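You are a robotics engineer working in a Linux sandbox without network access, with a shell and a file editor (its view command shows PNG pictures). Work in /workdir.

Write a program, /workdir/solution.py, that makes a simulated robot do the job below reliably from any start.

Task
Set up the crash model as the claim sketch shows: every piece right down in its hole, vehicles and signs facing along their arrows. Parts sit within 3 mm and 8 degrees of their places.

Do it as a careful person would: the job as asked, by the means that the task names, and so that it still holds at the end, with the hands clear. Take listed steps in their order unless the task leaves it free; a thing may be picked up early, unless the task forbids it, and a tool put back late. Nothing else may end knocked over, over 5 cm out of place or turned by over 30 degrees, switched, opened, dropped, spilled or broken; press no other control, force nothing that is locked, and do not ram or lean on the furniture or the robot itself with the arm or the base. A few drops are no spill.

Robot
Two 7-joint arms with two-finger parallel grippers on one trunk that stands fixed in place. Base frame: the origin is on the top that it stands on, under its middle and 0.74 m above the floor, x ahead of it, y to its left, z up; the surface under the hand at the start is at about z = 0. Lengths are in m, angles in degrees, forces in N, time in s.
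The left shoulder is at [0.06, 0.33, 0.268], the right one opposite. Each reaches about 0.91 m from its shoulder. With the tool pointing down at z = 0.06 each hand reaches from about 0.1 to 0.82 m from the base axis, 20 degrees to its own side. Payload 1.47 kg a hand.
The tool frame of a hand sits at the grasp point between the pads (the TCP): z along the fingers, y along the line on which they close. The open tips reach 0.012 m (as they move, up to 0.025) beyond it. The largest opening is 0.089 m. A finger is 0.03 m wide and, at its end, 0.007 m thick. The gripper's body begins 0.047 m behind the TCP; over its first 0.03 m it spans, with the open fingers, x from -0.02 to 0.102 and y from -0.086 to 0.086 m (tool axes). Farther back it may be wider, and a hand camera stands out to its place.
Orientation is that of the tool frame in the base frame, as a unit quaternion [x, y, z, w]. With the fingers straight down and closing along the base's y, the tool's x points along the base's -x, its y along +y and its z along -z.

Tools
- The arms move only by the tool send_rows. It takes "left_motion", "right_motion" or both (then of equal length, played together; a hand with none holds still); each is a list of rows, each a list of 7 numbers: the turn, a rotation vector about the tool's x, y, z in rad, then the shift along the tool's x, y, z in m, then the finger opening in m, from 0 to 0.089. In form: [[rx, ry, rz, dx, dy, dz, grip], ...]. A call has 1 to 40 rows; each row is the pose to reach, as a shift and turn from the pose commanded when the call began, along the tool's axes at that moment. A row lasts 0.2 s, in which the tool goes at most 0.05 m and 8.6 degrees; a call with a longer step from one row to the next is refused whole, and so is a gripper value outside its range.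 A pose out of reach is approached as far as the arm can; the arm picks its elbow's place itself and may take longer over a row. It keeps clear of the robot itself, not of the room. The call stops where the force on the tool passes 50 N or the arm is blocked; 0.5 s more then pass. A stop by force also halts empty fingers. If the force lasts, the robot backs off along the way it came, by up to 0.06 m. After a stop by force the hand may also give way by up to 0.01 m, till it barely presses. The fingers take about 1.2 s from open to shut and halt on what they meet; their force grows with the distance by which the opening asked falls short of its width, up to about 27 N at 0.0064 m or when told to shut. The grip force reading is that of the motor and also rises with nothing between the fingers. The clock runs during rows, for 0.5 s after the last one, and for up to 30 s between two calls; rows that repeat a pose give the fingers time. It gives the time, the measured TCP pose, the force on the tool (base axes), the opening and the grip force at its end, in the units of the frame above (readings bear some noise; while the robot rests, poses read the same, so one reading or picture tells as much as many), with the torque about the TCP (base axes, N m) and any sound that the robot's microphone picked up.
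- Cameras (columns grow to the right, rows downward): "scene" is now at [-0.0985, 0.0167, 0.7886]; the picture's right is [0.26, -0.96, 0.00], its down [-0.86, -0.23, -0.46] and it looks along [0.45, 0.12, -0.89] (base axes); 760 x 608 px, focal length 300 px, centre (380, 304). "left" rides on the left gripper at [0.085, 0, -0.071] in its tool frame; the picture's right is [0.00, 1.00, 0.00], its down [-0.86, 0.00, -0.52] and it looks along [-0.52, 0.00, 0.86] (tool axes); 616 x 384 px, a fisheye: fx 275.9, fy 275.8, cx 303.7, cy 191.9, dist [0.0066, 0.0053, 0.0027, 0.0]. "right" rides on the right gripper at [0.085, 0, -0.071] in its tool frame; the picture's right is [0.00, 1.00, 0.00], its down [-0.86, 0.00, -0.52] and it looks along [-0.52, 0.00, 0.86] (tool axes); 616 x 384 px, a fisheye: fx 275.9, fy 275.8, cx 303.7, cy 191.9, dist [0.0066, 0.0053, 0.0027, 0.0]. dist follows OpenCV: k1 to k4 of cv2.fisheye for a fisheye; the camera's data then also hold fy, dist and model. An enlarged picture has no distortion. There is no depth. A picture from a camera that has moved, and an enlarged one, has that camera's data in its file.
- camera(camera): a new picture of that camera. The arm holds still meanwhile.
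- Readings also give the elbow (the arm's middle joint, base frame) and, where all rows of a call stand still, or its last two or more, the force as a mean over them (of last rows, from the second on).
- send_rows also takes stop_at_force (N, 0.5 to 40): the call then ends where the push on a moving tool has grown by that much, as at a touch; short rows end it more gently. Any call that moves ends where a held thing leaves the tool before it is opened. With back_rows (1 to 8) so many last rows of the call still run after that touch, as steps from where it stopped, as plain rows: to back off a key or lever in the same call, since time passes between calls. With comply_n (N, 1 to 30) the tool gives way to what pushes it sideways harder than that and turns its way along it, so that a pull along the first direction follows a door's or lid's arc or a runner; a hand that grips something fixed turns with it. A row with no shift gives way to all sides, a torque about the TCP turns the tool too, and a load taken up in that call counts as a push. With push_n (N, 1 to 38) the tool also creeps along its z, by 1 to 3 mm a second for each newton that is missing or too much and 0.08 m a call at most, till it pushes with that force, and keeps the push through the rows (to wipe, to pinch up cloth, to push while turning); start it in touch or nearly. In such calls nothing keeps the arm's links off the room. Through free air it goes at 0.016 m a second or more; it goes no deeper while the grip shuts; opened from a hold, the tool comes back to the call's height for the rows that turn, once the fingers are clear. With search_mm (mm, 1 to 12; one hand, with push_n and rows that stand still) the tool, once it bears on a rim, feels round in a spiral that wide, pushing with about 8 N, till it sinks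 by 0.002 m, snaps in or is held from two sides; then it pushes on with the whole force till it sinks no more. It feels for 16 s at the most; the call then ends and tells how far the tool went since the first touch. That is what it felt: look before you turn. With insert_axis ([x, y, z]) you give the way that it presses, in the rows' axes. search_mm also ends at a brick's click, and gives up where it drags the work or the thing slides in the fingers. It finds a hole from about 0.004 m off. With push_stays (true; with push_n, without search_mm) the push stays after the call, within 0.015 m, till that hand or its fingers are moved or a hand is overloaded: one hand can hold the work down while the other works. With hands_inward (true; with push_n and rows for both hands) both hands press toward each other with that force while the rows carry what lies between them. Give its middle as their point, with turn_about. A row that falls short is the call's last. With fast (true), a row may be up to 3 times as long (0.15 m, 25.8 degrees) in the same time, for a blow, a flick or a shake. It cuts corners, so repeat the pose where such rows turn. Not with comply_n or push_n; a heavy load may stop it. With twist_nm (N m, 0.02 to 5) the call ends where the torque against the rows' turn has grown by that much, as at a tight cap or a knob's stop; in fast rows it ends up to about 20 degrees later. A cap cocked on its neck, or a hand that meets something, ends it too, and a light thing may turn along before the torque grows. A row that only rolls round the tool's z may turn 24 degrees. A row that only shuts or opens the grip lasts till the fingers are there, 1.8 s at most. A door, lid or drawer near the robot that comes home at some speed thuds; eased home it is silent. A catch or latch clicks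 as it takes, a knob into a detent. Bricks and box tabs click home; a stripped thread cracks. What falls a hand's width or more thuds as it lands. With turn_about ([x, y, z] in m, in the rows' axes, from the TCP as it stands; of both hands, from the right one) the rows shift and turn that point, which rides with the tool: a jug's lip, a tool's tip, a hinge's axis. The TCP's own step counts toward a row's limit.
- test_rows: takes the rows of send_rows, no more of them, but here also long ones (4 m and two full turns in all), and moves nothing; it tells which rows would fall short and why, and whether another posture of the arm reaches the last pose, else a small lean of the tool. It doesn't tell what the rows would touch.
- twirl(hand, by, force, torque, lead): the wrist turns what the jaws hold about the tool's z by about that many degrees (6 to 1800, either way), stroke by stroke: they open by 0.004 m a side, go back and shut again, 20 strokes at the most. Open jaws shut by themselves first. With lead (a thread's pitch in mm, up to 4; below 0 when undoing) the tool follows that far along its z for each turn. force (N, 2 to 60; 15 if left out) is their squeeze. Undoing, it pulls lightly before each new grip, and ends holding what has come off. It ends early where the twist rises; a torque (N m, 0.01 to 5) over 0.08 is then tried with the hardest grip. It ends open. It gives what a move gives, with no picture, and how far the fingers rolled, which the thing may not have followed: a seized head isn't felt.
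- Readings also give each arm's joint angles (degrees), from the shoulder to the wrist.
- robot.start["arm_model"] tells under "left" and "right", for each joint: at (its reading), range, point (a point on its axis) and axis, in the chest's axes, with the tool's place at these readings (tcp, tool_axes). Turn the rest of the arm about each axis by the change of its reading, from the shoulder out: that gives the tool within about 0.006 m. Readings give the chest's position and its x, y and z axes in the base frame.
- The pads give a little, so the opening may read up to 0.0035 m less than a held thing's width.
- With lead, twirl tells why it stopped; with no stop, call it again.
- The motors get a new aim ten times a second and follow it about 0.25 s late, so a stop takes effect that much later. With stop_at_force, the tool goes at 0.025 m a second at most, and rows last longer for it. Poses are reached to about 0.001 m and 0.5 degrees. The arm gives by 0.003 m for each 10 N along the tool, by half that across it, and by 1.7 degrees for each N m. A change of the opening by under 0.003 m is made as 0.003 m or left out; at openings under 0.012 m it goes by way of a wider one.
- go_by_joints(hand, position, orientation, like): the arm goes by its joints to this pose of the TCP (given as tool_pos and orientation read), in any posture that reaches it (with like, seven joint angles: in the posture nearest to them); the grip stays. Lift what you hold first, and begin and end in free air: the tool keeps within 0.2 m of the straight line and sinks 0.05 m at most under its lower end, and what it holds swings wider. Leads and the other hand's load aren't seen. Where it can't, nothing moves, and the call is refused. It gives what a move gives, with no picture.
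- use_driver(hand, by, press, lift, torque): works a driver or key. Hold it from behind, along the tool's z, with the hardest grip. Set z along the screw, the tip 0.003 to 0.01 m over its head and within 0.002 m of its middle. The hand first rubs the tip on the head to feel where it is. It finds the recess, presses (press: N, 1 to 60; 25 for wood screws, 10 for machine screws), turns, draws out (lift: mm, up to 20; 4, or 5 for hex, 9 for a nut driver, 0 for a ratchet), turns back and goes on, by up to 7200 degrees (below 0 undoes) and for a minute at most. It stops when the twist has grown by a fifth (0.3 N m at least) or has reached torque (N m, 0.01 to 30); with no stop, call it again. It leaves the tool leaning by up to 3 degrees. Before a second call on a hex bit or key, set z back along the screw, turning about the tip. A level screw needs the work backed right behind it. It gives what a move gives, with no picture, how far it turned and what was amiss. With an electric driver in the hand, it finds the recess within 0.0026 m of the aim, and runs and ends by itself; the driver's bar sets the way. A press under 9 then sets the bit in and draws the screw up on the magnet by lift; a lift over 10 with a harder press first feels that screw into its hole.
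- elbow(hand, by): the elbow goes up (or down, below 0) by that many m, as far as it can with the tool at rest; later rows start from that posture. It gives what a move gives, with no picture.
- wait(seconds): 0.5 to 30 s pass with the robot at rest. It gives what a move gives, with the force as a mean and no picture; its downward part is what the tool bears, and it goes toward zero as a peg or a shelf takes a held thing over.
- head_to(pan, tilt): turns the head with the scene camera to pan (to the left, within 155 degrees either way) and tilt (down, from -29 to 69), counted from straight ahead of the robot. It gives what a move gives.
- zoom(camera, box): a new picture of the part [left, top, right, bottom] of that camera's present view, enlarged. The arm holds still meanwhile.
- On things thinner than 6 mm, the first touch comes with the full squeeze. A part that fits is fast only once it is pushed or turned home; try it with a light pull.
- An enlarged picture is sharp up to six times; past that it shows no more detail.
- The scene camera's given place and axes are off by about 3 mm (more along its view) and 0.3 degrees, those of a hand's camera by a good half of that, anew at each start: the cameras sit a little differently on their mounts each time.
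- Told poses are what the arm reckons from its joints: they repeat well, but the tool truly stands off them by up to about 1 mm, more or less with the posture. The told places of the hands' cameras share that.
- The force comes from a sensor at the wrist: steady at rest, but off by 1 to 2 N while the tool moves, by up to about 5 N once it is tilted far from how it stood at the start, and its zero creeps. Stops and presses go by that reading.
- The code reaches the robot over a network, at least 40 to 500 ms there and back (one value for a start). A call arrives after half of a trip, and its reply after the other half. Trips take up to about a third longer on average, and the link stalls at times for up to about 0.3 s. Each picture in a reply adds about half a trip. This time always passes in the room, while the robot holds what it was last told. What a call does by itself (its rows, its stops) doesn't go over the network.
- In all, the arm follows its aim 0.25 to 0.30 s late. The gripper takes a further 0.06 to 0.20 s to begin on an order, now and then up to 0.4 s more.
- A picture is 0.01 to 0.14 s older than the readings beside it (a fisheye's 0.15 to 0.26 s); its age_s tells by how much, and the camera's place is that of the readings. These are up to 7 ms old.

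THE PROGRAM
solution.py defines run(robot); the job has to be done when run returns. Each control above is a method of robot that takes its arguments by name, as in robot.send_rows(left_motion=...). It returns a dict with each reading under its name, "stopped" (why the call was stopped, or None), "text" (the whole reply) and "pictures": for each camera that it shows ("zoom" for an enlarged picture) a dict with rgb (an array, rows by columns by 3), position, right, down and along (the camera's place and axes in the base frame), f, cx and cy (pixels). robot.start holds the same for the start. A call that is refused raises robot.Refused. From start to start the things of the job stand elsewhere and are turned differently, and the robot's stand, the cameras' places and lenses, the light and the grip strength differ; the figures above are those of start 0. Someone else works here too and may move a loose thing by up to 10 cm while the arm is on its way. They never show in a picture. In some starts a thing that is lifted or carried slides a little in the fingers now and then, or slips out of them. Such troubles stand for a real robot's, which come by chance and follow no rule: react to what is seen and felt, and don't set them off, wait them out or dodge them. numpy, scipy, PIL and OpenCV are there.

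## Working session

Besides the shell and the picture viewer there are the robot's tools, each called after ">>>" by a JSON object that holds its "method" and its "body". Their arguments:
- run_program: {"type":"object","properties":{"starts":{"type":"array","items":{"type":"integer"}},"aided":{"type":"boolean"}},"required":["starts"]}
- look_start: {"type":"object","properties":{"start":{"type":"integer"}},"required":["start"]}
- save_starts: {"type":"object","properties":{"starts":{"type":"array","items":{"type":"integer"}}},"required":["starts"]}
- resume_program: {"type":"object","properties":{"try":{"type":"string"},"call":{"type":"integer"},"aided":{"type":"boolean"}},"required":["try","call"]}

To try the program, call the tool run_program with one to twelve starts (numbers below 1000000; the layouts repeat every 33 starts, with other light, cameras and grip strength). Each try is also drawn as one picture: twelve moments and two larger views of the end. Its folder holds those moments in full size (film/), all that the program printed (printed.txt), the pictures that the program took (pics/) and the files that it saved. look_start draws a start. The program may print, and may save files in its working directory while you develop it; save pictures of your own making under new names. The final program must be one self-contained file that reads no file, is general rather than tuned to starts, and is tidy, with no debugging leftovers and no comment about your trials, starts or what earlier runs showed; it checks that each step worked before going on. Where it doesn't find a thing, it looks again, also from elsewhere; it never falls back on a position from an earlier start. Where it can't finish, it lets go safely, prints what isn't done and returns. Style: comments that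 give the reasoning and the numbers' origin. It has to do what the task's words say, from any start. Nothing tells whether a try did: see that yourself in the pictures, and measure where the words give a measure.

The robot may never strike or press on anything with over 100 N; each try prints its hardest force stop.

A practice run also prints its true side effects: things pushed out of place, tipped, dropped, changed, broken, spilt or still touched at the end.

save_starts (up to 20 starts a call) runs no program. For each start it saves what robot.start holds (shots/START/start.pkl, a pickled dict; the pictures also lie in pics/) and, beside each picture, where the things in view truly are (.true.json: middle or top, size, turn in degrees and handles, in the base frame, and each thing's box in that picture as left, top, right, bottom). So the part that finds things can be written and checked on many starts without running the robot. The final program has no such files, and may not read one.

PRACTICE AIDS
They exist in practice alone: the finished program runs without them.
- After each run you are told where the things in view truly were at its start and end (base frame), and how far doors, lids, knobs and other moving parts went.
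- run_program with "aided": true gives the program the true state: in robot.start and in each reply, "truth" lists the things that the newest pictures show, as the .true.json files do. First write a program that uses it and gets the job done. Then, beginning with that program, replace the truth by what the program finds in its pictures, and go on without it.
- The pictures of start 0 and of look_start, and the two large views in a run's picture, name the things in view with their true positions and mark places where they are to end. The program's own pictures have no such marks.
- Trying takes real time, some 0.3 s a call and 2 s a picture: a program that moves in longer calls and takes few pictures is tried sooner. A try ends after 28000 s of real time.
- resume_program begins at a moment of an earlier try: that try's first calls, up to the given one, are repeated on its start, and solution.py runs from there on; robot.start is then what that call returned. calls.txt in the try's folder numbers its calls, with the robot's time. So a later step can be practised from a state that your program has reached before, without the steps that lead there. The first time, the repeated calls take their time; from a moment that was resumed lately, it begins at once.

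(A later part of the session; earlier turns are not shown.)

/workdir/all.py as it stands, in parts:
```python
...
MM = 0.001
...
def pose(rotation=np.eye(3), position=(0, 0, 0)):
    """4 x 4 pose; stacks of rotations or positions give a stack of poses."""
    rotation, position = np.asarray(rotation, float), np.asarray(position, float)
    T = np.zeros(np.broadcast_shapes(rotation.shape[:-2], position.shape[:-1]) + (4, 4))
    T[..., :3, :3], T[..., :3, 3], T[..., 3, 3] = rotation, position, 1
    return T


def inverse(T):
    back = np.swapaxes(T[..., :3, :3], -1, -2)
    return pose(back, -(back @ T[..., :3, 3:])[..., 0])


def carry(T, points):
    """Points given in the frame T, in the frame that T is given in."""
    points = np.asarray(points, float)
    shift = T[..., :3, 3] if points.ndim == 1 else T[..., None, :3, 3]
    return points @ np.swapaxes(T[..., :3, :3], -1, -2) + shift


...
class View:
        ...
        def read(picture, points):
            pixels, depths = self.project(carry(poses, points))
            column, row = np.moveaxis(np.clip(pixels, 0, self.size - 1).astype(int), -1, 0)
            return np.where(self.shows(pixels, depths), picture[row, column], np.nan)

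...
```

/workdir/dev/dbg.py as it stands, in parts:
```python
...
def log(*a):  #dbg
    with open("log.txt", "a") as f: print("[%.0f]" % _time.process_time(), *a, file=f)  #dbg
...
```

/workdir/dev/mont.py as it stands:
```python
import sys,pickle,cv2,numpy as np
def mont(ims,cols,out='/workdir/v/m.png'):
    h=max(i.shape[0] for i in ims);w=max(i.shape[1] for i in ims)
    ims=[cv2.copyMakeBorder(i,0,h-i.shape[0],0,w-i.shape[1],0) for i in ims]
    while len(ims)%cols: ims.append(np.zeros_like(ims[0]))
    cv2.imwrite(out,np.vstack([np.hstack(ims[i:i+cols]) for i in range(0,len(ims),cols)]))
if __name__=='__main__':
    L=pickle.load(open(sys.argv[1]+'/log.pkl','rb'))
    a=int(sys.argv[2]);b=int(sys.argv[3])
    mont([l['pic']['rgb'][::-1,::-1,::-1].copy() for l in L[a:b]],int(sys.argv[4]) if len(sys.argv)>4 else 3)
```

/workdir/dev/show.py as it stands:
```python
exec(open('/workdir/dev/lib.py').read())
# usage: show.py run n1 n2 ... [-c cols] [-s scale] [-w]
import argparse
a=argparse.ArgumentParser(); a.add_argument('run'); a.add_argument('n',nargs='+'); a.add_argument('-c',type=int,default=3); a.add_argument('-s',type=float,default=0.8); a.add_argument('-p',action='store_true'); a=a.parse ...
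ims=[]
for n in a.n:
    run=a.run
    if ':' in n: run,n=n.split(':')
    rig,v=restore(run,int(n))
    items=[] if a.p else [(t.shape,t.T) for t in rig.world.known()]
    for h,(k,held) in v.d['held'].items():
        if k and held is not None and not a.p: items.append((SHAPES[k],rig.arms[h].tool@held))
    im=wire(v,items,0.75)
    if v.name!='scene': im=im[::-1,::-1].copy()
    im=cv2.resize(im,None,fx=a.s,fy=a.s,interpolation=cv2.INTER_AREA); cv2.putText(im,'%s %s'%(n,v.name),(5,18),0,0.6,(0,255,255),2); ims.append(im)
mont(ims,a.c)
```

```bash
cd /workdir && grep -v "picture" runs/013_start1/log.txt | sed -n '/MOVE/,$p' | cut -c1-170 | head -150
```

```text
[65] MOVE car up 1.00 left w24 tip [12.  0. 22.] lean -29/-30 cost 5.4 -> OWN t=149
[65]     holder moved [ 3.  -0.3  0. ] share 0.90
[65]   examined car as car 0.84 [183.1 424.1  15.2] moved 0.8 up 1.00 gap -0.9 plain
[65]     rival 0.51
[65]       truth: err [ 0.1  0.1 -0.8] yaw -0 tilt 1/0 z 0.016
[65]   replan car up 1.00 left w24 tip [12.  0. 22.] lean -29/-30 cost 3.2 -> OWN
[65]   gripped True gap 23.9 of 24.0
[66]   in hand: share 0.89 moved [-0.79  0.09  0.31] [ 0.02 -0.86 -0.31]
[66]       truth: err [-0.7 -0.9 -0.8] yaw -1 tilt 0/0 z 0.061
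[66]   put car up 1.00 left w24 tip [12. -0. 22.] lean -29/-29 cost 0.9 -> OWN
[66]   slab: share 0.95 moved [-0.95 -0.84 -0.12] [ 0.11 -0.02 -0.11]
[66]   in hand: share 0.93 moved [-0.72 -0.67 -0.33] [-0.19 -0.72  0.12]
[66]       truth: err [-0.1 -1.1 -1. ] yaw 0 tilt 0/1 z 0.112
[66]   slab: share 0.87 moved [-0.08  0.32 -0.31] [0.15 0.   0.05]
[66]   in hand: share 0.89 moved [0.84 0.18 0.23] [ 0.31  0.11 -0.08]
[66]       truth: err [-0.1 -1.1 -0.6] yaw -0 tilt 0/1 z 0.048
[66]   pushed: left -0.5 drift [ -0.1   -0.44 -13.5 ] [-0.31  0.   -0.  ] force [-0.3, 0.7, 7.6]
[66]   missed by 4.5 mm 0.5 deg [ 28. -29. -18. 166.  32.  40.  78.]
[66]   slab: share 0.92 moved [-0.59  0.46 -0.26] [ 0.09  0.07 -0.03]
[66]   examined car as car 0.83 [327.1 160.6  26. ] moved 0.5 up 1.00 gap -0.3 plain
[66]     rival 0.50
[66]   check: share 0.82 [-0.08  0.02 -0.6 ] [ 0.2   0.75 -0.18]
[66]       truth: err [-0.9  0.6 -1. ] yaw -0 tilt 1/0 z 0.027
[68] MOVE pickup up 1.00 left w24 tip [-9.  0. 20.] lean -10/-10 cost 2.9 -> OWN t=179
[69]   examined pickup as pickup 0.88 [140.2  62.4  17.7] moved 0.4 up 1.00 gap -0.3 plain
[69]     rival 0.20
[69]       truth: err [ 0.2 -0.6 -0.3] yaw 0 tilt 0/0 z 0.018
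[69]   replan pickup up 1.00 left w24 tip [-9.  0. 20.] lean -10/-10 cost 1.4 -> OWN
[69]   gripped True gap 23.9 of 24.0
[69]   in hand: share 0.90 moved [-0.41  0.16  0.73] [ 0.83  0.09 -0.03]
[69]       truth: err [-0.3 -0.2 -1.2] yaw 0 tilt 1/1 z 0.064
[69]   put pickup up 1.00 left w24 tip [-8.  0. 20.] lean -10/-10 cost 0.5 -> OWN
[69]   slab: share 0.98 moved [ 1.1  -0.77  0.39] [-0.13 -0.2  -0.02]
[69]   in hand: share 0.85 moved [-0.16 -0.3   0.13] [ 0.09 -0.13 -0.04]
[69]       truth: err [-0.1  0.  -1. ] yaw -0 tilt 0/0 z 0.114
[69]   slab: share 0.98 moved [ 0.17 -0.2   0.37] [ 0.   -0.03 -0.03]
[69]   in hand: share 0.93 moved [ 0.28 -0.01 -0.71] [ 0.3   0.06 -0.04]
[69]       truth: err [ 0.1 -0.3 -0.8] yaw -0 tilt 1/0 z 0.05
[69]   pushed: left -0.0 drift [  0.16   0.2  -12.19] [ 0.25 -0.08  0.1 ] force [-1.7, 1.8, 9.1]
[69]   missed by 4.1 mm 0.1 deg [ 43.  -9.  -5. 144.   9.  51.  46.]
[69]   slab: share 0.98 moved [ 0.31  0.26 -0.26] [-0.01 -0.15  0.09]
[69]   examined pickup as pickup 0.85 [320.5  87.1  28.2] moved 0.3 up 1.00 gap -0.6 plain
[69]     rival 0.26
[69]   check: share 0.86 [-0.19  0.04 -0.53] [ 0.14  0.27 -0.04]
[69]       truth: err [ 0.5  0.1 -0.8] yaw -0 tilt 0/0 z 0.029
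[72] MOVE van up 0.94 left w24 tip [-11.   0.  26.] lean 20/40 cost 4.4 -> OWN t=206
[72]   examined van as van 0.87 [ 90.6 -88.6  19. ] moved 1.5 up 0.94 gap -0.3 plain
[72]     rival 0.54
[72]       truth: err [-0.4  0.4  0. ] yaw 0 tilt 20/20 z 0.019
[72]   replan van up 0.94 left w24 tip [-11.   0.  26.] lean 20/40 cost 2.9 -> OWN
[72]   gripped True gap 25.2 of 24.0
[72]   in hand: share 0.89 moved [ 0.2   0.07 -0.22] [-0.91  0.44  0.24]
[72]       truth: err [-1.1  0.3 -0.1] yaw -0 tilt 19/20 z 0.064
[72]   put van up 0.94 left w25 tip [-11.  -0.  26.] lean 20/39 cost 1.3 -> OWN
[72]   slab: share 0.98 moved [-0.62 -1.52  0.18] [-0.32  0.23  0.05]
[72]   in hand: share 0.77 moved [ 0.52  0.09 -0.51] [-0.74 -0.08  0.68]
[72]       truth: err [ 0.1 -1.2  0.1] yaw 1 tilt 1/1 z 0.116
[73]   slab: share 0.97 moved [-0.56  0.33  0.01] [-0.02 -0.02  0.03]
[73]   in hand: share 0.76 moved [-0.2   0.47  0.21] [-0.29 -0.06 -0.7 ]
[73]       truth: err [-0.8 -1.1  0.8] yaw -0 tilt 0/1 z 0.05
[73]   pushed: left 0.1 drift [  0.48  -0.72 -11.79] [-0.28 -0.23  0.09] force [-0.7, 0.8, 7.5]
[73]   missed by 4.8 mm 0.4 deg [  45.   -3.  -14.  148.   70.   36. -118.]
[73]   slab: share 0.97 moved [ 0.43 -0.38  0.05] [ 0.01 -0.02 -0.02]
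[73]   examined van as van 0.81 [372.   -6.1  31.1] moved 0.7 up 1.00 gap 0.6 plain
[73]     rival 0.57
[73]   check: share 0.82 [ 0.19 -0.1   0.35] [ 1.27  0.41 -0.02]
[73]       truth: err [ 0.  -1.1  0.1] yaw 0 tilt 1/0 z 0.031
[75] MOVE bus up 0.96 left w24 tip [-2.  0. 21.] lean -6/10 cost 2.1 -> OWN t=238
[75]   missed by 3.1 mm 0.3 deg [  4.   9. -49. 127.   8.  53.  -6.]
[75]     holder moved [-0.  -1.3  0. ] share 0.63
[76]   examined bus as bus 0.86 [364.  624.6  20.6] moved 1.1 up 0.96 gap -0.8 plain
[76]     rival 0.41
[76]       truth: err [ 0.   0.6 -1.4] yaw 0 tilt 17/16 z 0.022
[76]   replan bus up 0.96 left w24 tip [-2.  0. 21.] lean -7/10 cost 0.6 -> OWN
[76]   gripped True gap 23.9 of 24.0
[76]   in hand: share 0.90 moved [-0.68 -0.6   0.05] [-0.51 -0.47 -0.36]
[76]       truth: err [-0.2 -0.5 -0.5] yaw -0 tilt 17/16 z 0.066
[76]   put bus up 0.96 left w24 tip [-1.  0. 21.] lean -7/11 cost 0.1 -> OWN
[76]   slab: share 0.83 moved [ 0.53  1.46 -0.54] [ 0.2  -0.04 -0.02]
[76]   in hand: share 0.90 moved [ 0.13 -0.19 -0.6 ] [-0.35 -0.09 -0.08]
[76]       truth: err [ 0.   0.1 -0.4] yaw -0 tilt 0/1 z 0.12
[76]   slab: share 0.94 moved [-0.11 -0.15  0.25] [ 0.04 -0.01 -0.02]
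[76]   in hand: share 0.91 moved [ 0.26  1.02 -0.42] [0.73 0.1  0.39]
[76]       truth: err [ 0.4 -0.4  0.1] yaw -0 tilt 0/1 z 0.053
[76]   pushed: left 0.2 drift [  0.47  -0.7  -10.94] [-0.01  0.68  0.11] force [0.7, -0.5, 4.6]
[76]   missed by 4.7 mm 0.8 deg [ 35.  -8.  -6. 146. -10.  34.  37.]
[76]   slab: share 0.92 moved [0.36 0.32 0.15] [ 0.02  0.06 -0.  ]
[76]   examined bus as bus 0.94 [438.8 141.9  32.5] moved 0.4 up 1.00 gap 0.1 plain
[76]     rival 0.36
[76]   check: share 0.94 [-0.21 -0.11 -0.14] [ 0.1  -0.68  0.15]
[76]       truth: err [ 0.8 -0.1 -0.5] yaw -0 tilt 1/0 z 0.033
[77] MOVE marker up 1.00 left w14 tip [ 9. -2. 34.] lean -10/-10 cost 3.0 -> OWN t=267
[78]     holder moved [-2.8 -0.  -0.7] share 0.73
[78]   examined marker as marker 0.96 [ 319.6 -194.3   40.6] moved 1.3 up 1.00 gap 0.6 plain
[78]     rival 0.00
[78]       truth: err [-2.4 -0.3  0.6] yaw 7 tilt 0/0 z 0.04
[78]   replan marker up 1.00 left w14 tip [-3.  0. 32.] lean -10/-10 cost 1.6 -> OWN
[78]   gripped True gap 14.0 of 14.0
[78]   in hand: share 0.93 moved [-0.52  0.26  0.64] [-0.27 -0.04 -7.06]
[78]       truth: err [-1.6  0.2  0.7] yaw 0 tilt 0/0 z 0.085
[78]   put marker up 1.00 left w14 tip [-3.  0. 32.] lean -10/-10 cost 0.2 -> OWN
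[78]   slab: share 0.98 moved [-1.88  0.34 -0.41] [-0.04  0.23  0.09]
[78]   in hand: share 0.85 moved [ 0.68  0.51 -0.32] [ 0.17 -1.07 -0.87]
[78]       truth: err [-2.4 -0.2  0.5] yaw -1 tilt 1/0 z 0.127
[78]   slab: share 0.98 moved [-0.53 -0.28  0.34] [-0.06  0.34 -0.17]
[78]   in hand: share 0.75 moved [-0.08 -0.75 -0.58] [-0.13 -0.52 -0.6 ]
[78]       truth: err [-3.3  0.1  1.3] yaw -1 tilt 0/1 z 0.061
[78]   pushed: left 1.5 drift [  0.41   0.11 -11.19] [ 0.1  -0.12  0.12] force [0.4, 0.3, 6.0]
[78]   missed by 3.3 mm 0.4 deg [  34.  -15.    5.  150.   -7.   39. -137.]
[78]   slab: share 0.97 moved [ 0.43 -0.47  0.26] [-0.04 -0.15  0.07]
[78]   examined marker as marker 0.81 [380.3 107.7  42.7] moved 0.8 up 1.00 gap 0.6 plain
[78]     rival 0.00
[78]   check: share 0.81 [-0.26  0.09  0.67] [-0.02  0.07 -0.2 ]
[78]       truth: err [-1.7 -0.3  0.7] yaw -11 tilt 0/0 z 0.042
[80] MOVE hydrant up 1.00 left w15 tip [ 9. -4. 11.] lean -10/-10 cost 4.2 -> OWN t=295
[80]     holder moved [-4.3  1.6 -0. ] share 0.92
[80]   examined hydrant as hydrant 0.92 [488.  482.4  17.8] moved 0.6 up 1.00 gap 0.3 plain
[80]     rival 0.00
[80]       truth: err [-3.   0.4 -0.2] yaw -0 tilt 0/0 z 0.018
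[80]   replan hydrant up 1.00 left w15 tip [ 9. -4. 11.] lean -10/-10 cost 2.7 -> OWN
[80]   gripped True gap 15.7 of 15.0
[80]     yaws ['1:0.90', '2:0.91', '28:0.76', '45:0.75', '79:0.84', '89:0.90']
[80]   in hand: share 0.91 moved [-0.93  0.18 -0.28] [ 1.86 -0.71  1.64]
[80]       truth: err [-2.4  0.5  0.3] yaw 1 tilt 2/2 z 0.063
[80]   put hydrant up 1.00 left w16 tip [ 8. -4. 11.] lean -9/-11 cost 0.6 -> OWN
[80]   slab: share 0.97 moved [ 1.86 -0.12 -0.59] [ 0.05 -0.54  0.08]
[80]   in hand: share 0.86 moved [-0.28 -0.32  0.31] [-0.03 -1.33 -0.67]
[80]       truth: err [ 1.9 -0.8  1.1] yaw -0 tilt 1/0 z 0.113
[80]   slab: share 0.96 moved [-1.    0.02  0.22] [-0.14 -0.08 -0.04]
[80]   in hand: share 0.94 moved [-1.19  0.73  0.4 ] [0.11 1.01 0.36]
[80]       truth: err [ 1.1 -1.   0.5] yaw 0 tilt 1/1 z 0.048
[81]   pushed: left 0.4 drift [  1.39  -0.15 -11.59] [ 0.09 -0.14 -0.01] force [-1.2, 0.3, 8.3]
[81]   missed by 3.2 mm 0.1 deg [ 23. -22.  11. 156.   4.  56.   4.]
[81]   slab: share 0.96 moved [ 0.87 -0.44  0.09] [0.04 0.02 0.02]
[81]   examined hydrant as hydrant 0.88 [280.  185.7  28.3] moved 0.7 up 1.00 gap -0.1 plain
[81]     rival 0.00
[81]   check: share 0.87 [ 0.45 -0.46  0.96] [-1.64 -2.86  0.91]
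[81]       truth: err [-0.  -0.3 -0.7] yaw 1 tilt 3/0 z 0.029
[83] MOVE barrel up 1.00 left w15 tip [ -3. -12.  10.] lean -21/-20 cost 3.8 -> OWN t=331
[84]   examined barrel as barrel 0.89 [ 407.2 -332.4   14.8] moved 4.7 up 1.00 gap -1.2 plain
[84]     rival 0.13
[84]       truth: err [-1.8  3.6 -1.2] yaw 6 tilt 1/0 z 0.016
[85]   replan barrel up 1.00 left w15 tip [ -3. -12.  10.] lean -21/-20 cost 2.5 -> OWN
[85]   missed by 2.6 mm 0.2 deg [ 59.  47.   2.  78.   7.  36. 161.]
[85]   gripped True gap 14.8 of 15.0
[85]     yaws ['83:0.38', '20:0.27', '28:0.26', '43:0.26', '56:0.23', '77:0.22']
[85]   in hand: share 0.38 moved [-1.74 -0.62 -1.29] [-2.98  3.12 -6.86]
[85]       truth: err [-0.5  3.4  0. ] yaw -1 tilt 5/0 z 0.061
[85]   put barrel up 1.00 left w15 tip [ -2. -11.   7.] lean -21/-16 cost 1.7 -> OWN
[85]   slab: share 0.98 moved [-0.6  -0.03  0.39] [ 0.37  0.2  -0.33]
```

```bash
cd /workdir && cat > dev/lg.sh <<'E'
#!/bin/bash
# lg.sh run t0 t1 : log between robot times
awk -v a=$2 -v b=$3 '{ if (match($0,/t=[0-9]+/)) t=substr($0,RSTART+2,RLENGTH-2)+0; if (t>=a && t<=b) print }' runs/$1/log.txt | grep -v "missed by [2-4]\.\|rival\|holder moved" | sed 's/^\[[0-9]*\] *//; s/  */ /g; s/picture \([0-9]*\) \([a-z]\)[a-z]* t=/#\1\2 t=/' | cut -c1-160 | awk '/^#/{printf "%s ", $0; next}{print}'
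E
chmod +x dev/lg.sh; dev/lg.sh 013_start1 331 400; echo; grep -h "MOVE\|SETBACK\|no plan\|END" runs/013_start22/log.txt | cut -c1-120
```

```text
#65l t=331 slab: share 0.96 moved [ 0.87 -0.44 0.09] [0.04 0.02 0.02]
examined hydrant as hydrant 0.88 [280. 185.7 28.3] moved 0.7 up 1.00 gap -0.1 plain
check: share 0.87 [ 0.45 -0.46 0.96] [-1.64 -2.86 0.91]
truth: err [-0. -0.3 -0.7] yaw 1 tilt 3/0 z 0.029
MOVE barrel up 1.00 left w15 tip [ -3. -12. 10.] lean -21/-20 cost 3.8 -> OWN t=331
#66l t=338 examined barrel as barrel 0.89 [ 407.2 -332.4 14.8] moved 4.7 up 1.00 gap -1.2 plain
truth: err [-1.8 3.6 -1.2] yaw 6 tilt 1/0 z 0.016
replan barrel up 1.00 left w15 tip [ -3. -12. 10.] lean -21/-20 cost 2.5 -> OWN
gripped True gap 14.8 of 15.0
#67l t=348 yaws ['83:0.38', '20:0.27', '28:0.26', '43:0.26', '56:0.23', '77:0.22']
in hand: share 0.38 moved [-1.74 -0.62 -1.29] [-2.98 3.12 -6.86]
truth: err [-0.5 3.4 0. ] yaw -1 tilt 5/0 z 0.061
put barrel up 1.00 left w15 tip [ -2. -11. 7.] lean -21/-16 cost 1.7 -> OWN
#68l t=352 slab: share 0.98 moved [-0.6 -0.03 0.39] [ 0.37 0.2 -0.33]
in hand: share 0.76 moved [-1.06 -0.08 -1.32] [ 0.71 -2.48 -5.09]
truth: err [ 2.6 -0.9 2.2] yaw -7 tilt 2/6 z 0.109
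#69l t=353 slab: share 0.97 moved [ 0.51 -0.04 0.07] [-0.26 -0.07 0.24]
in hand: share 0.72 moved [0.61 0.19 0.4 ] [ 0.37 -0.07 1.12]
truth: err [ 2.2 -0.9 2.2] yaw -5 tilt 0/4 z 0.046
pushed: left 8.6 drift [ 1.22 0.73 -3.79] [ 0.45 -0.24 -0.07] force [0.2, -0.3, 5.5]
#70l t=358 slab: share 0.98 moved [ 0.36 -0.04 -0.06] [ 0.02 -0. 0.04]
in hand: share 0.75 moved [-0.08 0.22 -0.27] [ 0.14 -0.32 2.02]
truth: err [ 2.9 -0.8 2. ] yaw -3 tilt 0/4 z 0.044
pushed: left 6.5 drift [ 1.73 -0.22 -5.19] [-0.03 -0.24 -0.11] force [0.5, 0.3, 7.6]
#71l t=363 slab: share 0.18 moved [ 0.99 -1.06 -0.03] [ 0.06 0.57 -0.09]
in hand: share 0.75 moved [ 0. 0.43 -0.34] [ 0.88 -0.53 1.96]
truth: err [ 1.8 -1.1 0.5] yaw -0 tilt 1/4 z 0.044
pushed: left 11.2 drift [ 0.01 0.04 -2.39] [-0.13 -0.22 0.01] force [-0.9, 0.5, 8.8]
#72l t=368 slab: share 0.98 moved [-2.74 1.4 -0.19] [ 0.02 -0.1 -0.47]
in hand: share 0.35 moved [-3.3 -1.28 1.01] [-1.06 2.14 -1.42]
truth: err [-1.1 -0.2 3. ] yaw -2 tilt 2/3 z 0.042
pushed: left 11.7 drift [-0.09 -0.06 -0.5 ] [-0.12 -0.22 0.02] force [0.0, -0.3, 5.5]
#73l t=376 slab: share 0.98 moved [-0.34 0.01 -0.1 ] [ 0. -0.06 -0.06]
examined barrel as barrel 0.00 [247.2 99.4 35.8] moved 10.8 up 0.94 gap -0.2 plain
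SETBACK the barrel didn't stay
#74s t=380 #75s t=380 #76s t=380 #77s t=380 #78s t=380 #79s t=380 #80s t=380 #81s t=380 #82s t=380 #83s t=380 #84s t=380 #85s t=380 found barrel scene 0.83 [220. 105. 28.] up -0.08
#86l t=387 examined barrel as barrel 0.94 [219.8 103.9 28. ] moved 1.0 up -0.13 gap -0.3 plain
MOVE barrel up -0.13 left w15 tip [ 8. -1. 20.] lean 47/-50 cost 15.3 -> OWN t=387
SETBACK no free way
MOVE barrel up -0.13 left w15 tip [ 6. -1. 18.] lean 67/-30 cost 15.6 -> OWN t=387
SETBACK no free way
MOVE barrel up -0.13 left w15 tip [ 8. -1. 20.] lean 47/-50 cost 15.0 -> OWN t=387
SETBACK no free way
MOVE barrel up -0.13 left w15 tip [ 8. -1. 20.] lean 47/-50 cost 16.1 -> OWN t=387
SETBACK no free way
MOVE barrel up -0.13 left w15 tip [ 6. -1. 18.] lean 67/-30 cost 15.5 -> OWN t=387
SETBACK no free way
MOVE barrel up -0.13 left w15 tip [ 8. -1. 20.] lean 47/-50 cost 15.1 -> OWN t=387
SETBACK no free way
MOVE barrel up -0.13 left w15 tip [ 8. -1. 20.] lean 47/-50 cost 16.4 -> OWN t=387
SETBACK no free way
MOVE barrel up 1.00 right w15 tip [-11. 5. 10.] lean -20/-20 cost 4.3 -> OWN t=387

[78] MOVE car up 1.00 right w24 tip [-5.  0. 17.] lean -1/0 cost 3.2 -> OWN t=189
[83] MOVE pickup up 1.00 left w24 tip [ 8.  0. 21.] lean 20/20 cost 4.1 -> OWN t=228
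[83] SETBACK go_by_joints was refused: it found no way there; nothing moved
[83] MOVE pickup up 1.00 left w24 tip [ 8.  0. 21.] lean -20/-20 cost 3.5 -> OWN t=245
[86] MOVE van up 0.94 right w24 tip [-2.  0. 21.] lean 10/-10 cost 3.4 -> OWN t=275
[90] MOVE bus up 0.96 left w24 tip [ 0.  0. 21.] lean 16/0 cost 3.1 -> OWN t=310
[92] MOVE marker up 1.00 left w14 tip [ 2. -5. 31.] lean -20/-20 cost 3.6 -> OWN t=351
[96] MOVE hydrant up 1.00 left w15 tip [-2. 11. 11.] lean -19/-20 cost 4.1 -> OWN t=399
[98] MOVE barrel up 1.00 left w15 tip [ 3. 11. 13.] lean -20/-20 cost 4.2 -> OWN t=427
[102] MOVE barrel up 1.00 left w15 tip [-5. 11. 10.] lean -21/-20 cost 3.8 -> OWN t=463
[107] MOVE stop sign up 1.00 left w5 tip [ 0.  5. 38.] lean 20/20 cost 2.5 -> OWN t=490
[108] MOVE stop sign up 1.00 left w5 tip [ 0.  3. 37.] lean 10/10 cost 0.6 -> OWN t=520
[109] MOVE stop sign up 1.00 left w5 tip [ 0. -0. 37.] lean -0/0 cost 2.1 -> OWN t=542
[114] MOVE speed sign up 1.00 left w5 tip [ 0. -0. 37.] lean 0/-0 cost 2.2 -> OWN t=574
[120] MOVE school sign up 1.00 right w5 tip [ 0. -2. 40.] lean -10/-10 cost 3.0 -> OWN t=607
[121] SETBACK the school sign didn't stay
[129] MOVE school sign up 1.00 right w5 tip [ 0. -2. 40.] lean -10/-10 cost 2.2 -> OWN t=663
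[132] SETBACK the school sign didn't stay
[140] MOVE school sign up 1.00 right w5 tip [ 0. -0. 40.] lean 0/0 cost 2.3 -> OWN t=707
[142] MOVE tree up 1.00 right w32 tip [ 7.  7. 28.] lean -21/-20 cost 4.1 -> OWN t=733
[145] MOVE tree up 1.00 right w32 tip [-5. 12. 33.] lean -30/-30 cost 4.4 -> OWN t=766
[147] MOVE lamp up 1.00 right w13 tip [-12.   1.  50.] lean -20/-20 cost 3.3 -> OWN t=796
[148] END [] 826.7
```

```bash
cd /workdir && grep -h "MOVE\|SETBACK\|no plan\|END\|examined car\|examined van\|found car\|found van" runs/013_start13/log.txt | cut -c1-120 | awk '!/no plan/ || n++<4'; tail -3 runs/013_start*/log.txt | cut -c1-100
```

```text
[17]   found van scene 0.92 [ 133. -215.   19.] up 0.94
[38]   found car left 0.75 [141. 488.  14.] up 0.01
[47]   examined car as car 0.84 [141.5 487.2  13.3] moved 1.0 up 0.00 gap -0.9 plain
[52]   examined van as van 0.85 [ 129.5 -214.1   19. ] moved 3.3 up 0.94 gap -0.4 plain
[58] MOVE car up 0.00 left w68 tip [0. 1. 9.] lean 60/-30 cost 14.0 -> OWN t=129
[58] SETBACK no free way
[58] MOVE car up 0.00 left w68 tip [0. 1. 9.] lean 60/-30 cost 13.3 -> OWN t=142
[58] SETBACK no free way
[58] MOVE car up 0.00 left w68 tip [0. 1. 9.] lean 60/-30 cost 14.3 -> OWN t=142
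[58] SETBACK no free way
[58] MOVE car up 0.00 left w68 tip [0. 1. 9.] lean 60/-30 cost 13.7 -> OWN t=142
[59] SETBACK no free way
[59] MOVE car up 0.00 left w68 tip [0. 1. 9.] lean 60/-30 cost 13.7 -> OWN t=142
[59] SETBACK no free way
[59] MOVE car up 0.00 left w68 tip [0. 1. 9.] lean 60/-30 cost 14.8 -> OWN t=142
[59] SETBACK no free way
[59] MOVE car up 0.00 left w68 tip [0. 1. 9.] lean 60/-30 cost 13.4 -> OWN t=142
[59] SETBACK no free way
[59] MOVE car up 0.00 left w68 tip [0. 1. 9.] lean 60/-30 cost 14.2 -> OWN t=142
[59] SETBACK no free way
[59] MOVE car up 0.00 left w68 tip [0. 1. 9.] lean 60/-30 cost 14.5 -> OWN t=142
[60] SETBACK no free way
[62] MOVE pickup up -0.11 right w24 tip [ 0.  5. 15.] lean 6/7 cost 3.4 -> flat [ 0.   1.  -0.1] t=142
[64] MOVE pickup up -0.11 left w74 tip [ 0. -1. 15.] lean -36/60 cost 13.2 -> OWN t=172
[69] MOVE van up 0.94 left w24 tip [-10.   0.  28.] lean -20/-40 cost 4.3 -> OWN t=211
[69] SETBACK the arm didn't get there
[69] MOVE van up 0.94 left w24 tip [-10.   0.  28.] lean -20/-40 cost 3.1 -> OWN t=228
[69] SETBACK the arm didn't get there
[69] MOVE van up 0.94 left w24 tip [-10.   0.  28.] lean -20/-40 cost 5.1 -> OWN t=232
[69] SETBACK the arm didn't get there
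[69] MOVE van up 0.94 left w24 tip [-10.   0.  28.] lean -20/-40 cost 4.3 -> OWN t=237
[69] SETBACK the arm didn't get there
[69] MOVE van up 0.94 left w24 tip [-10.   0.  28.] lean -20/-40 cost 5.6 -> OWN t=241
[70] SETBACK the arm didn't get there
[70] MOVE van up 0.94 left w24 tip [-10.   0.  28.] lean -20/-40 cost 5.1 -> OWN t=246
[70] SETBACK the arm didn't get there
[70] MOVE van up 0.94 left w24 tip [-10.   0.  28.] lean -20/-40 cost 4.5 -> OWN t=250
[70] SETBACK the arm didn't get there
[70] MOVE van up 0.94 left w24 tip [-10.   0.  28.] lean -20/-40 cost 5.8 -> OWN t=254
[70] SETBACK the arm didn't get there
[70] MOVE van up 0.94 left w24 tip [-10.   0.  28.] lean -20/-40 cost 4.7 -> OWN t=258
[70] SETBACK the arm didn't get there
[73] MOVE bus up 0.96 left w24 tip [-2.  0. 21.] lean -6/10 cost 2.2 -> OWN t=262
[75] MOVE marker up 1.00 left w14 tip [-0. -0. 32.] lean -10/-10 cost 3.0 -> OWN t=298
[78] MOVE hydrant up 1.00 left w15 tip [ 0. 11. 11.] lean -20/-20 cost 4.6 -> OWN t=328
[83] MOVE barrel up 1.00 left w15 tip [ -2. -11.   8.] lean -10/-10 cost 3.6 -> OWN t=358
[83] SETBACK go_by_joints was refused: it found no way there; nothing moved
[84] MOVE barrel up 1.00 left w15 tip [ -2. -11.   8.] lean -10/-10 cost 3.6 -> OWN t=366
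[84] SETBACK go_by_joints was refused: it found no way there; nothing moved
[86] MOVE barrel up 1.00 left w15 tip [ -5. -10.   8.] lean -10/-10 cost 3.6 -> OWN t=370
[86] SETBACK go_by_joints was refused: it found no way there; nothing moved
[87] MOVE barrel up 1.00 left w15 tip [-8. -8.  8.] lean -10/-10 cost 3.7 -> OWN t=374
[87] SETBACK go_by_joints was refused: it found no way there; nothing moved
[88] MOVE barrel up 1.00 left w15 tip [  0. -12.  10.] lean -20/-20 cost 3.7 -> OWN t=377
[90] MOVE barrel up 1.00 left w15 tip [10. -1.  7.] lean 1/0 cost 5.0 -> OWN t=403
[96] MOVE stop sign up 1.00 left w5 tip [ 0. -0. 37.] lean 0/0 cost 2.1 -> OWN t=438
[96] MOVE stop sign up 1.00 left w5 tip [ 0.  3. 37.] lean -10/-10 cost 2.3 -> OWN t=467
[101] MOVE speed sign up 1.00 left w5 tip [ 0.  3. 37.] lean -11/-10 cost 2.6 -> OWN t=501
[106] MOVE school sign up 1.00 right w5 tip [ 0. -0. 40.] lean -0/0 cost 2.8 -> OWN t=534
[108] MOVE tree up 1.00 left w32 tip [-7. -2. 26.] lean -9/-10 cost 4.2 -> OWN t=570
[110] MOVE tree up 1.00 left w32 tip [ 3. -0. 25.] lean -19/-20 cost 3.9 -> OWN t=603
[113] MOVE lamp up 1.00 left w13 tip [-3. -7. 48.] lean -10/-10 cost 3.3 -> OWN t=645
[114] END ['car', 'van'] 683.7tail: option used in invalid context -- 3
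```

```bash
cd /workdir && dev/lg.sh 013_start22 352 399; echo ----; dev/lg.sh 013_start22 491 545 | grep -v "slab\|put \|replan"; echo ---; dev/lg.sh 013_start22 608 665 | grep -v "slab\|put \|replan"
```

```text
#85l t=362 examined marker as marker 0.99 [ 315. -399. 40.4] moved 1.8 up 1.00 gap 0.4 plain
truth: err [0. 1. 0.4] yaw -27 tilt 0/0 z 0.04
replan marker up 1.00 left w14 tip [ 5. -11. 33.] lean -20/-20 cost 2.0 -> OWN
gripped True gap 13.9 of 14.0
#86l t=370 in hand: share 0.82 moved [ 0.93 -0.49 0.83] [ 0.51 -0.48 7.74]
truth: err [-0.2 1.3 -0.1] yaw -19 tilt 1/1 z 0.085
put marker up 1.00 left w14 tip [ 4. -12. 34.] lean -20/-20 cost 0.2 -> OWN
#87l t=374 slab: share 0.95 moved [ 3.89 -0.39 -0.76] [-0.09 -0.45 0.31]
in hand: share 0.64 moved [ 4.56 0.31 -2.32] [ 4.49 2. -5.47]
truth: err [4.3 1. 0.1] yaw -24 tilt 5/1 z 0.126
#88l t=376 slab: share 0.93 moved [-0.1 1.02 0.02] [ 0.05 -0.14 -0.06]
in hand: share 0.55 moved [ 0.44 -0.59 -0.11] [ 0.37 0.2 -0.07]
truth: err [ 4. 2.4 -0.6] yaw -24 tilt 1/6 z 0.062
pushed: left 8.8 drift [ 0.82 -0.65 -2.19] [-0.06 -0.13 0.14] force [1.1, -0.5, 6.8]
missed by 5.7 mm 0.6 deg [ 41. 28. 3. 103. 25. 63. 54.]
#89l t=381 slab: share 0.96 moved [-0.04 -1.06 0.48] [-0.12 0.11 -0.09]
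in hand: share 0.53 moved [-0.56 0.21 -0.84] [0.13 0.99 2.53]
truth: err [ 4.3 2.3 -0.8] yaw -22 tilt 1/6 z 0.059
pushed: left 9.2 drift [ 0.32 0.07 -3.41] [ 0.17 0.29 -0.04] force [-0.4, 0.8, 7.2]
missed by 5.3 mm 0.4 deg [ 41. 29. 4. 102. 25. 63. 52.]
#90l t=386 slab: share 0.96 moved [-0.19 0.41 -0.25] [0.04 0.01 0.05]
in hand: share 0.58 moved [ 0.83 -0.76 -0.09] [ 1.19 0.79 -2.08]
truth: err [ 4.7 2.5 -0.6] yaw -24 tilt 1/7 z 0.058
pushed: left 8.8 drift [ 0.58 -0.29 -3.8 ] [ 0.11 0.02 -0.03] force [0.7, 0.3, 8.9]
#91l t=391 slab: share 0.96 moved [ 0.01 0.07 -0.11] [ 0.03 -0.05 -0. ]
in hand: share 0.52 moved [ 0.75 0.1 -0.14] [0.93 0.12 8.29]
truth: err [ 5.1 1.8 -1.4] yaw -16 tilt 1/8 z 0.059
pushed: left 8.4 drift [ 1.01 -0.07 -3.41] [0.41 0.28 0.35] force [-0.2, -0.2, 8.5]
#92l t=399 slab: share 0.95 moved [ 0.35 -0.67 0.2 ] [-0.04 0.03 0.02]
examined marker as marker 0.90 [405.7 -84.8 27.2] moved 27.6 up 0.01 gap 0.6 plain
check: share 0.32 [ 0.16 -1.15 -29.54] [-3.16 -0.76 0.01]
truth: err [1.7 0.2 0.2] yaw 0 tilt 90/90 z 0.027
MOVE hydrant up 1.00 left w15 tip [-2. 11. 11.] lean -19/-20 cost 4.1 -> OWN t=399
----
#108l t=498 examined stop sign as stop sign 0.95 [ 374.3 -345.1 46.6] moved 2.2 up 1.00 gap 0.4 
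truth: err [-0.7 -2.1 0.6] yaw -0 tilt 0/0 z 0.046
gripped True gap 4.7 of 5.0
#109l t=507 in hand: share 0.70 moved [ 0.02 0.38 -0.43] [-0.04 -0.19 -0.19]
truth: err [ 0.1 -2.2 0.4] yaw -0 tilt 0/0 z 0.091
in hand: share 0.53 moved [ 0.5 0.89 -0.27] [0.42 0.16 0.24]
truth: err [-0.6 -2.4 0.7] yaw 0 tilt 1/1 z 0.133
in hand: share 0.74 moved [ 0.57 -0.46 -0.21] [ 0.15 0.45 -0.15]
truth: err [-0.9 -2.1 1.2] yaw -0 tilt 0/0 z 0.068
pushed: left 1.0 drift [ -0.32 -1.42 -10.38] [-0.49 -0.17 -0.05] force [-0.1, 0.1, 6.6]
examined stop sign as stop sign 0.92 [ 279.6 -153.6 48.6] moved 0.4 up 1.00 gap 0.4 
check: share 0.94 [-0.22 -0.05 2.12] [-0.2 0.13 -0.19]
truth: err [-0.4 -1.6 0.6] yaw -0 tilt 0/0 z 0.048
MOVE stop sign up 1.00 left w5 tip [ 0. 3. 37.] lean 10/10 cost 0.6 -> OWN t=520
#113l t=522 examined stop sign as stop sign 0.93 [ 279.2 -153.6 48.4] moved 0.4 up 1.00 gap 0.2 
truth: err [-0.8 -1.6 0.4] yaw -0 tilt 0/0 z 0.048
gripped True gap 4.7 of 5.0
#114l t=531 in hand: share 0.69 moved [ 0.31 0.89 -0.08] [-0.26 0.02 0.92]
truth: err [-1.3 -1.9 -0.2] yaw 1 tilt 0/0 z 0.094
in hand: share 0.77 moved [ 0.39 -0.31 -0.67] [ 0.11 0.67 -1.16]
truth: err [-0.3 -1.9 -0.4] yaw -0 tilt 0/0 z 0.134
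in hand: share 0.79 moved [-0.23 -0.69 -0.39] [ 0.59 -0.95 0.61]
truth: err [-0.4 -2.9 1.3] yaw 1 tilt 1/1 z 0.068
pushed: left 1.6 drift [ 0.67 -0.61 -11.1 ] [-0.49 -0.16 -0. ] force [0.1, -0.4, 6.5]
missed by 5.0 mm 0.4 deg [ 39. 18. 29. 110. -12. 54. -16.]
examined stop sign as stop sign 0.88 [ 279. -154. 48.] moved 0.3 up 1.00 gap 0.3 
check: share 0.89 [-0.08 0.21 0.6 ] [ 0.28 -0.01 -0.33]
truth: err [-1. -2. 0.] yaw -0 tilt 0/0 z 0.048
MOVE stop sign up 1.00 left w5 tip [ 0. -0. 37.] lean -0/0 cost 2.1 -> OWN t=542
---
#128r t=622 examined school sign as school sign 0.79 [ 399. -521.1 38.9] moved 2.5 up 1.00 gap -0.2 
truth: err [-1. -0.1 -0.1] yaw 0 tilt 1/0 z 0.039
gripped True gap 4.7 of 5.0
#129r t=630 in hand: share 0.72 moved [-0.14 -0.19 0.29] [-0.37 0.18 -0.52]
truth: err [-0.7 -0.1 -0.3] yaw -1 tilt 2/0 z 0.084
in hand: share 0.63 moved [-0.32 0.91 0.39] [ 0.67 -1.08 0.62]
truth: err [ 0.8 -0.9 -1. ] yaw -1 tilt 1/2 z 0.136
in hand: share 0.76 moved [-0.4 -0.46 -0.62] [-0.14 0. 0.56]
truth: err [ 1.2 -0.7 -0.5] yaw 0 tilt 0/1 z 0.071
pushed: left 1.1 drift [ 0.72 -0.17 -10.88] [ 0.11 0.34 -0.01] force [0.1, 0.1, 8.0]
examined school sign as school sign 0.47 [ 420.5 -230.7 49.7] moved 0.7 up 1.00 gap 0.1 
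SETBACK the school sign didn't stay
#133s t=651 #134s t=651 #135s t=651 #136s t=651 #137s t=651 #138s t=651 #139s t=651 #140s t=651 #141s t=651 #142s t=651 #143s t=651 #144s t=651 found school sign scene 0.84 [ 421. -230. 50.] up 1.00
#145r t=663 examined school sign as school sign 0.91 [ 419.6 -231.2 49.4] moved 2.0 up 1.00 gap -0.2 plain
MOVE school sign up 1.00 right w5 tip [ 0. -2. 40.] lean -10/-10 cost 2.2 -> OWN t=663
```

```bash
cd /workdir && for s in 1 13 22; do echo == $s; grep -h "stopped\|missed by \([5-9]\|[0-9][0-9]\)" runs/013_start$s/log.txt | cut -c1-220 | head -24; done; python dev/show.py 013_start1 66 67 68 69 70 71 72 73 -c 4 -s 0.6
```

```text
== 1
== 13
[64]   stopped: send_rows stopped in row 9 (right hand): the force on the tool changed by as much as was asked; the commanded pose now lies on the row's line, as far along as the tool got
[69]   missed by 296.5 mm 75.9 deg [111.  46. -90. 124. -96. -53. 175.]
[69]   missed by 71.3 mm 0.4 deg [110.  60. -97. 123. -88. -67. 175.]
[69]   missed by 11.6 mm 1.8 deg [ 61.  10.  20. 131.   2.  20. 162.]
[69]   missed by 12.3 mm 1.8 deg [ 61.  10.  20. 131.   3.  20. 162.]
[69]   missed by 80.1 mm 0.0 deg [ 61.  10.  20. 131.   3.  20. 162.]
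[69]   missed by 82.3 mm 1.5 deg [ 88.   2.  -7. 126.   8.  33. 159.]
[69]   missed by 82.3 mm 1.5 deg [ 88.   2.  -7. 126.   8.  33. 159.]
[69]   missed by 80.1 mm 1.5 deg [ 87.   2.  -7. 126.   8.  32. 159.]
[69]   missed by 80.2 mm 1.5 deg [ 87.   2.  -7. 126.   8.  32. 159.]
[69]   missed by 80.2 mm 1.5 deg [ 87.   2.  -7. 126.   8.  32. 159.]
[69]   missed by 80.2 mm 1.5 deg [ 87.   2.  -7. 126.   8.  32. 159.]
[70]   missed by 80.2 mm 1.5 deg [ 87.   2.  -7. 126.   8.  32. 159.]
[70]   missed by 80.2 mm 1.5 deg [ 87.   2.  -7. 126.   8.  32. 159.]
[70]   missed by 80.2 mm 1.5 deg [ 87.   2.  -7. 126.   8.  32. 159.]
[70]   missed by 80.2 mm 1.5 deg [ 87.   2.  -7. 126.   8.  32. 159.]
[70]   missed by 80.2 mm 1.5 deg [ 87.   2.  -7. 126.   8.  32. 159.]
[70]   missed by 80.2 mm 1.5 deg [ 87.   2.  -7. 126.   8.  32. 159.]
[70]   missed by 80.2 mm 1.5 deg [ 87.   2.  -7. 126.   8.  32. 159.]
[70]   missed by 80.2 mm 1.5 deg [ 87.   2.  -7. 126.   8.  32. 159.]
[70]   missed by 80.2 mm 1.5 deg [ 87.   2.  -7. 126.   8.  32. 159.]
[83]   missed by 12.2 mm 0.4 deg [ 49.  14.  34. 120.   1.  54.  53.]
[83]   missed by 12.0 mm 0.1 deg [ 48.   8.  35. 115.   4.  65.  51.]
[84]   missed by 44.8 mm 0.8 deg [ 48.  11.  35. 117.   3.  59.  51.]
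== 22
[83]   missed by 33.5 mm 2.7 deg [ 45.   9.  43. 128. -37.  36.  71.]
[83]   missed by 71.9 mm 0.2 deg [ 44.   8.  43. 128. -35.  36.  70.]
[93]   missed by 5.7 mm 0.6 deg [ 41.  28.   3. 103.  25.  63.  54.]
[93]   missed by 5.3 mm 0.4 deg [ 41.  29.   4. 102.  25.  63.  52.]
[109]   missed by 5.0 mm 0.4 deg [ 39.  18.  29. 110. -12.  54. -16.]
[130]   missed by 5.0 mm 0.2 deg [-15. -12.  29. 142.   9.  51.   9.]
```

View /workdir/v/m.png

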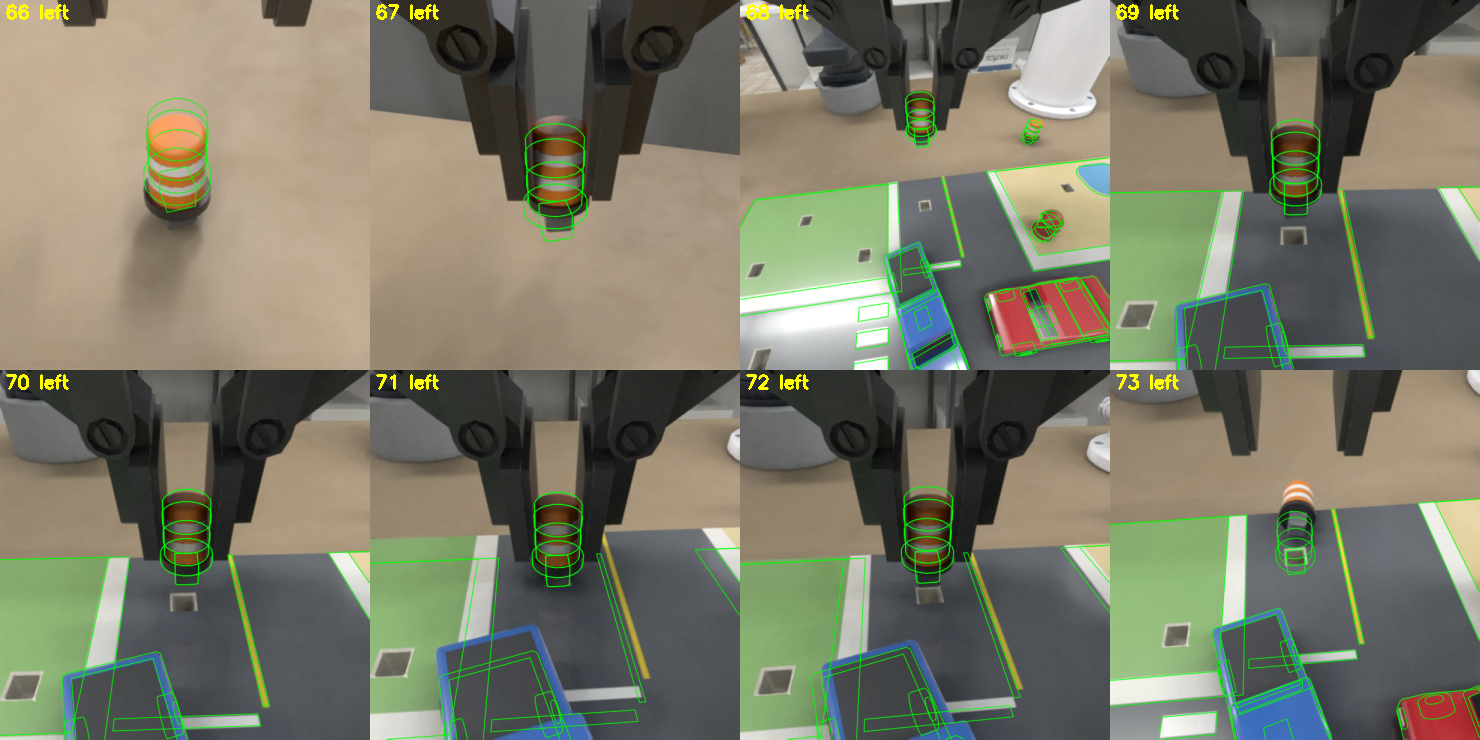

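```bash
cd /workdir && cat > dev/t17.py <<'E'
exec(open('/workdir/dev/lib.py').read())
run=sys.argv[1]
for n in range(int(sys.argv[2]),int(sys.argv[3])):
    d=pickle.load(open('runs/%s/v%03d.pkl'%(run,n),'rb'))
    if d['name']=='scene': continue
    st=d['state']; h=d['name']; tool=pose(Rotation.from_quat(st[h+'_orientation']).as_matrix(),st[h+'_tool_pos'])
    print(n,h,carry(inverse(tool),np.array(d['pic']['position']))/MM,d['pic'].get('age_s'),st['time_s'],d['pic']['f'])
print([k for k in d['pic']],list(st))
E
python dev/t17.py 013_start1 36 50; grep -n "" runs/013_start1/calls.txt | sed -n '88,104p' | cut -c1-150
```

```text
36 left [ 84.175  -0.039 -70.617] 0.231 159.4 772.2
37 left [ 84.489  -0.081 -70.412] 0.232 167.4 484.3
38 left [ 84.292  -0.647 -71.263] 0.237 170.3 313.0
39 left [ 84.778  -0.574 -70.83 ] 0.205 172.1 580.8
40 left [ 84.727  -0.652 -70.467] 0.228 179.4 669.1
41 left [ 84.864   0.25  -70.953] 0.235 186.1 768.6
42 left [ 84.708   0.208 -70.964] 0.225 194.4 482.9
43 left [ 84.299  -0.004 -70.521] 0.223 197.3 331.4
44 left [ 84.256   0.13  -71.109] 0.208 199.0 577.7
45 left [ 84.364  -0.191 -70.394] 0.228 206.2 668.8
46 left [ 85.04   -0.113 -70.767] 0.206 216.3 807.3
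47 left [ 85.399  -0.333 -70.841] 0.228 224.9 504.9
48 left [ 85.531   0.295 -70.786] 0.207 228.9 314.1
49 left [ 85.27    0.76  -70.821] 0.205 230.7 538.1
['position', 'right', 'down', 'along', 'f', 'cx', 'cy', 'age_s', 'rgb'] ['stopped', 'time_s', 'left_tool_pos', 'left_orientation', 'left_contact_force', 'left_wrist_torque', 'left_finger_gap', 'left_grip_force', 'left_joint angles', 'left_elbow', 'right_tool_pos', 'right_orientation', 'right_contact_force', 'right_wrist_torque', 'right_finger_gap', 'right_grip_force', 'right_joint angles', 'right_elbow', 'chest position', 'chest axes', 'head pan, tilt', 'truth', "left joints allow a turn about the tool's z of", "right joints allow a turn about the tool's z of", '1.57 times; it has an f, cx and cy of its own', '1.45 times; it has an f, cx and cy of its own', '3.92 times; it has an f, cx and cy of its own', '5.24 times; it has an f, cx and cy of its own', '5.20 times; it has an f, cx and cy of its own', '5.21 times; it has an f, cx and cy of its own', '2.39 times; it has an f, cx and cy of its own', '3.34 times; it has an f, cx and cy of its own', '4.44 times; it has an f, cx and cy of its own', '5.42 times; it has an f, cx and cy of its own', '3.94 times; it has an f, cx and cy of its own', '5.30 times; it has an f, cx and cy of its own', '4.05 times; it has an f, cx and cy of its own', '3.99 times; it has an f, cx and cy of its own', '5.71 times; it has an f, cx and cy of its own', '3.88 times; it has an f, cx and cy of its own', '3.75 times; it has an f, cx and cy of its own', '2.85 times; it has an f, cx and cy of its own', '3.97 times; it has an f, cx and cy of its own', '4.42 times; it has an f, cx and cy of its own', '2.80 times; it has an f, cx and cy of its own', 'left_mean force', 'right_mean force', '1.76 times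; it has an f, cx and cy of its own', '1.13 times; it has an f, cx and cy of its own', '2.11 times; it has an f, cx and cy of its own', '2.43 times; it has an f, cx and cy of its own', '2.79 times; it has an f, cx and cy of its own', '1.75 times; it has an f, cx and cy of its own', '1.20 times; it has an f, cx and cy of its own', '2.09 times; it has an f, cx and cy of its own', '2.42 times; it has an f, cx and cy of its own', '2.93 times; it has an f, cx and cy of its own', '1.83 times; it has an f, cx and cy of its own', '1.14 times; it has an f, cx and cy of its own', '1.95 times; it has an f, cx and cy of its own']
88:88 197.4 s zoom
89:89 199.0 s send_rows
90:90 199.2 s zoom
91:91 200.4 s send_rows
92:92 203.1 s send_rows
93:93 204.8 s send_rows
94:94 206.2 s send_rows
95:95 206.4 s zoom
96:96 213.2 s send_rows
97:97 216.3 s send_rows
98:98 216.4 s zoom
99:99 217.9 s send_rows
100:100 220.8 s send_rows
101:101 222.4 s send_rows
102:102 223.9 s send_rows
103:103 224.9 s send_rows
104:104 225.1 s zoom
```

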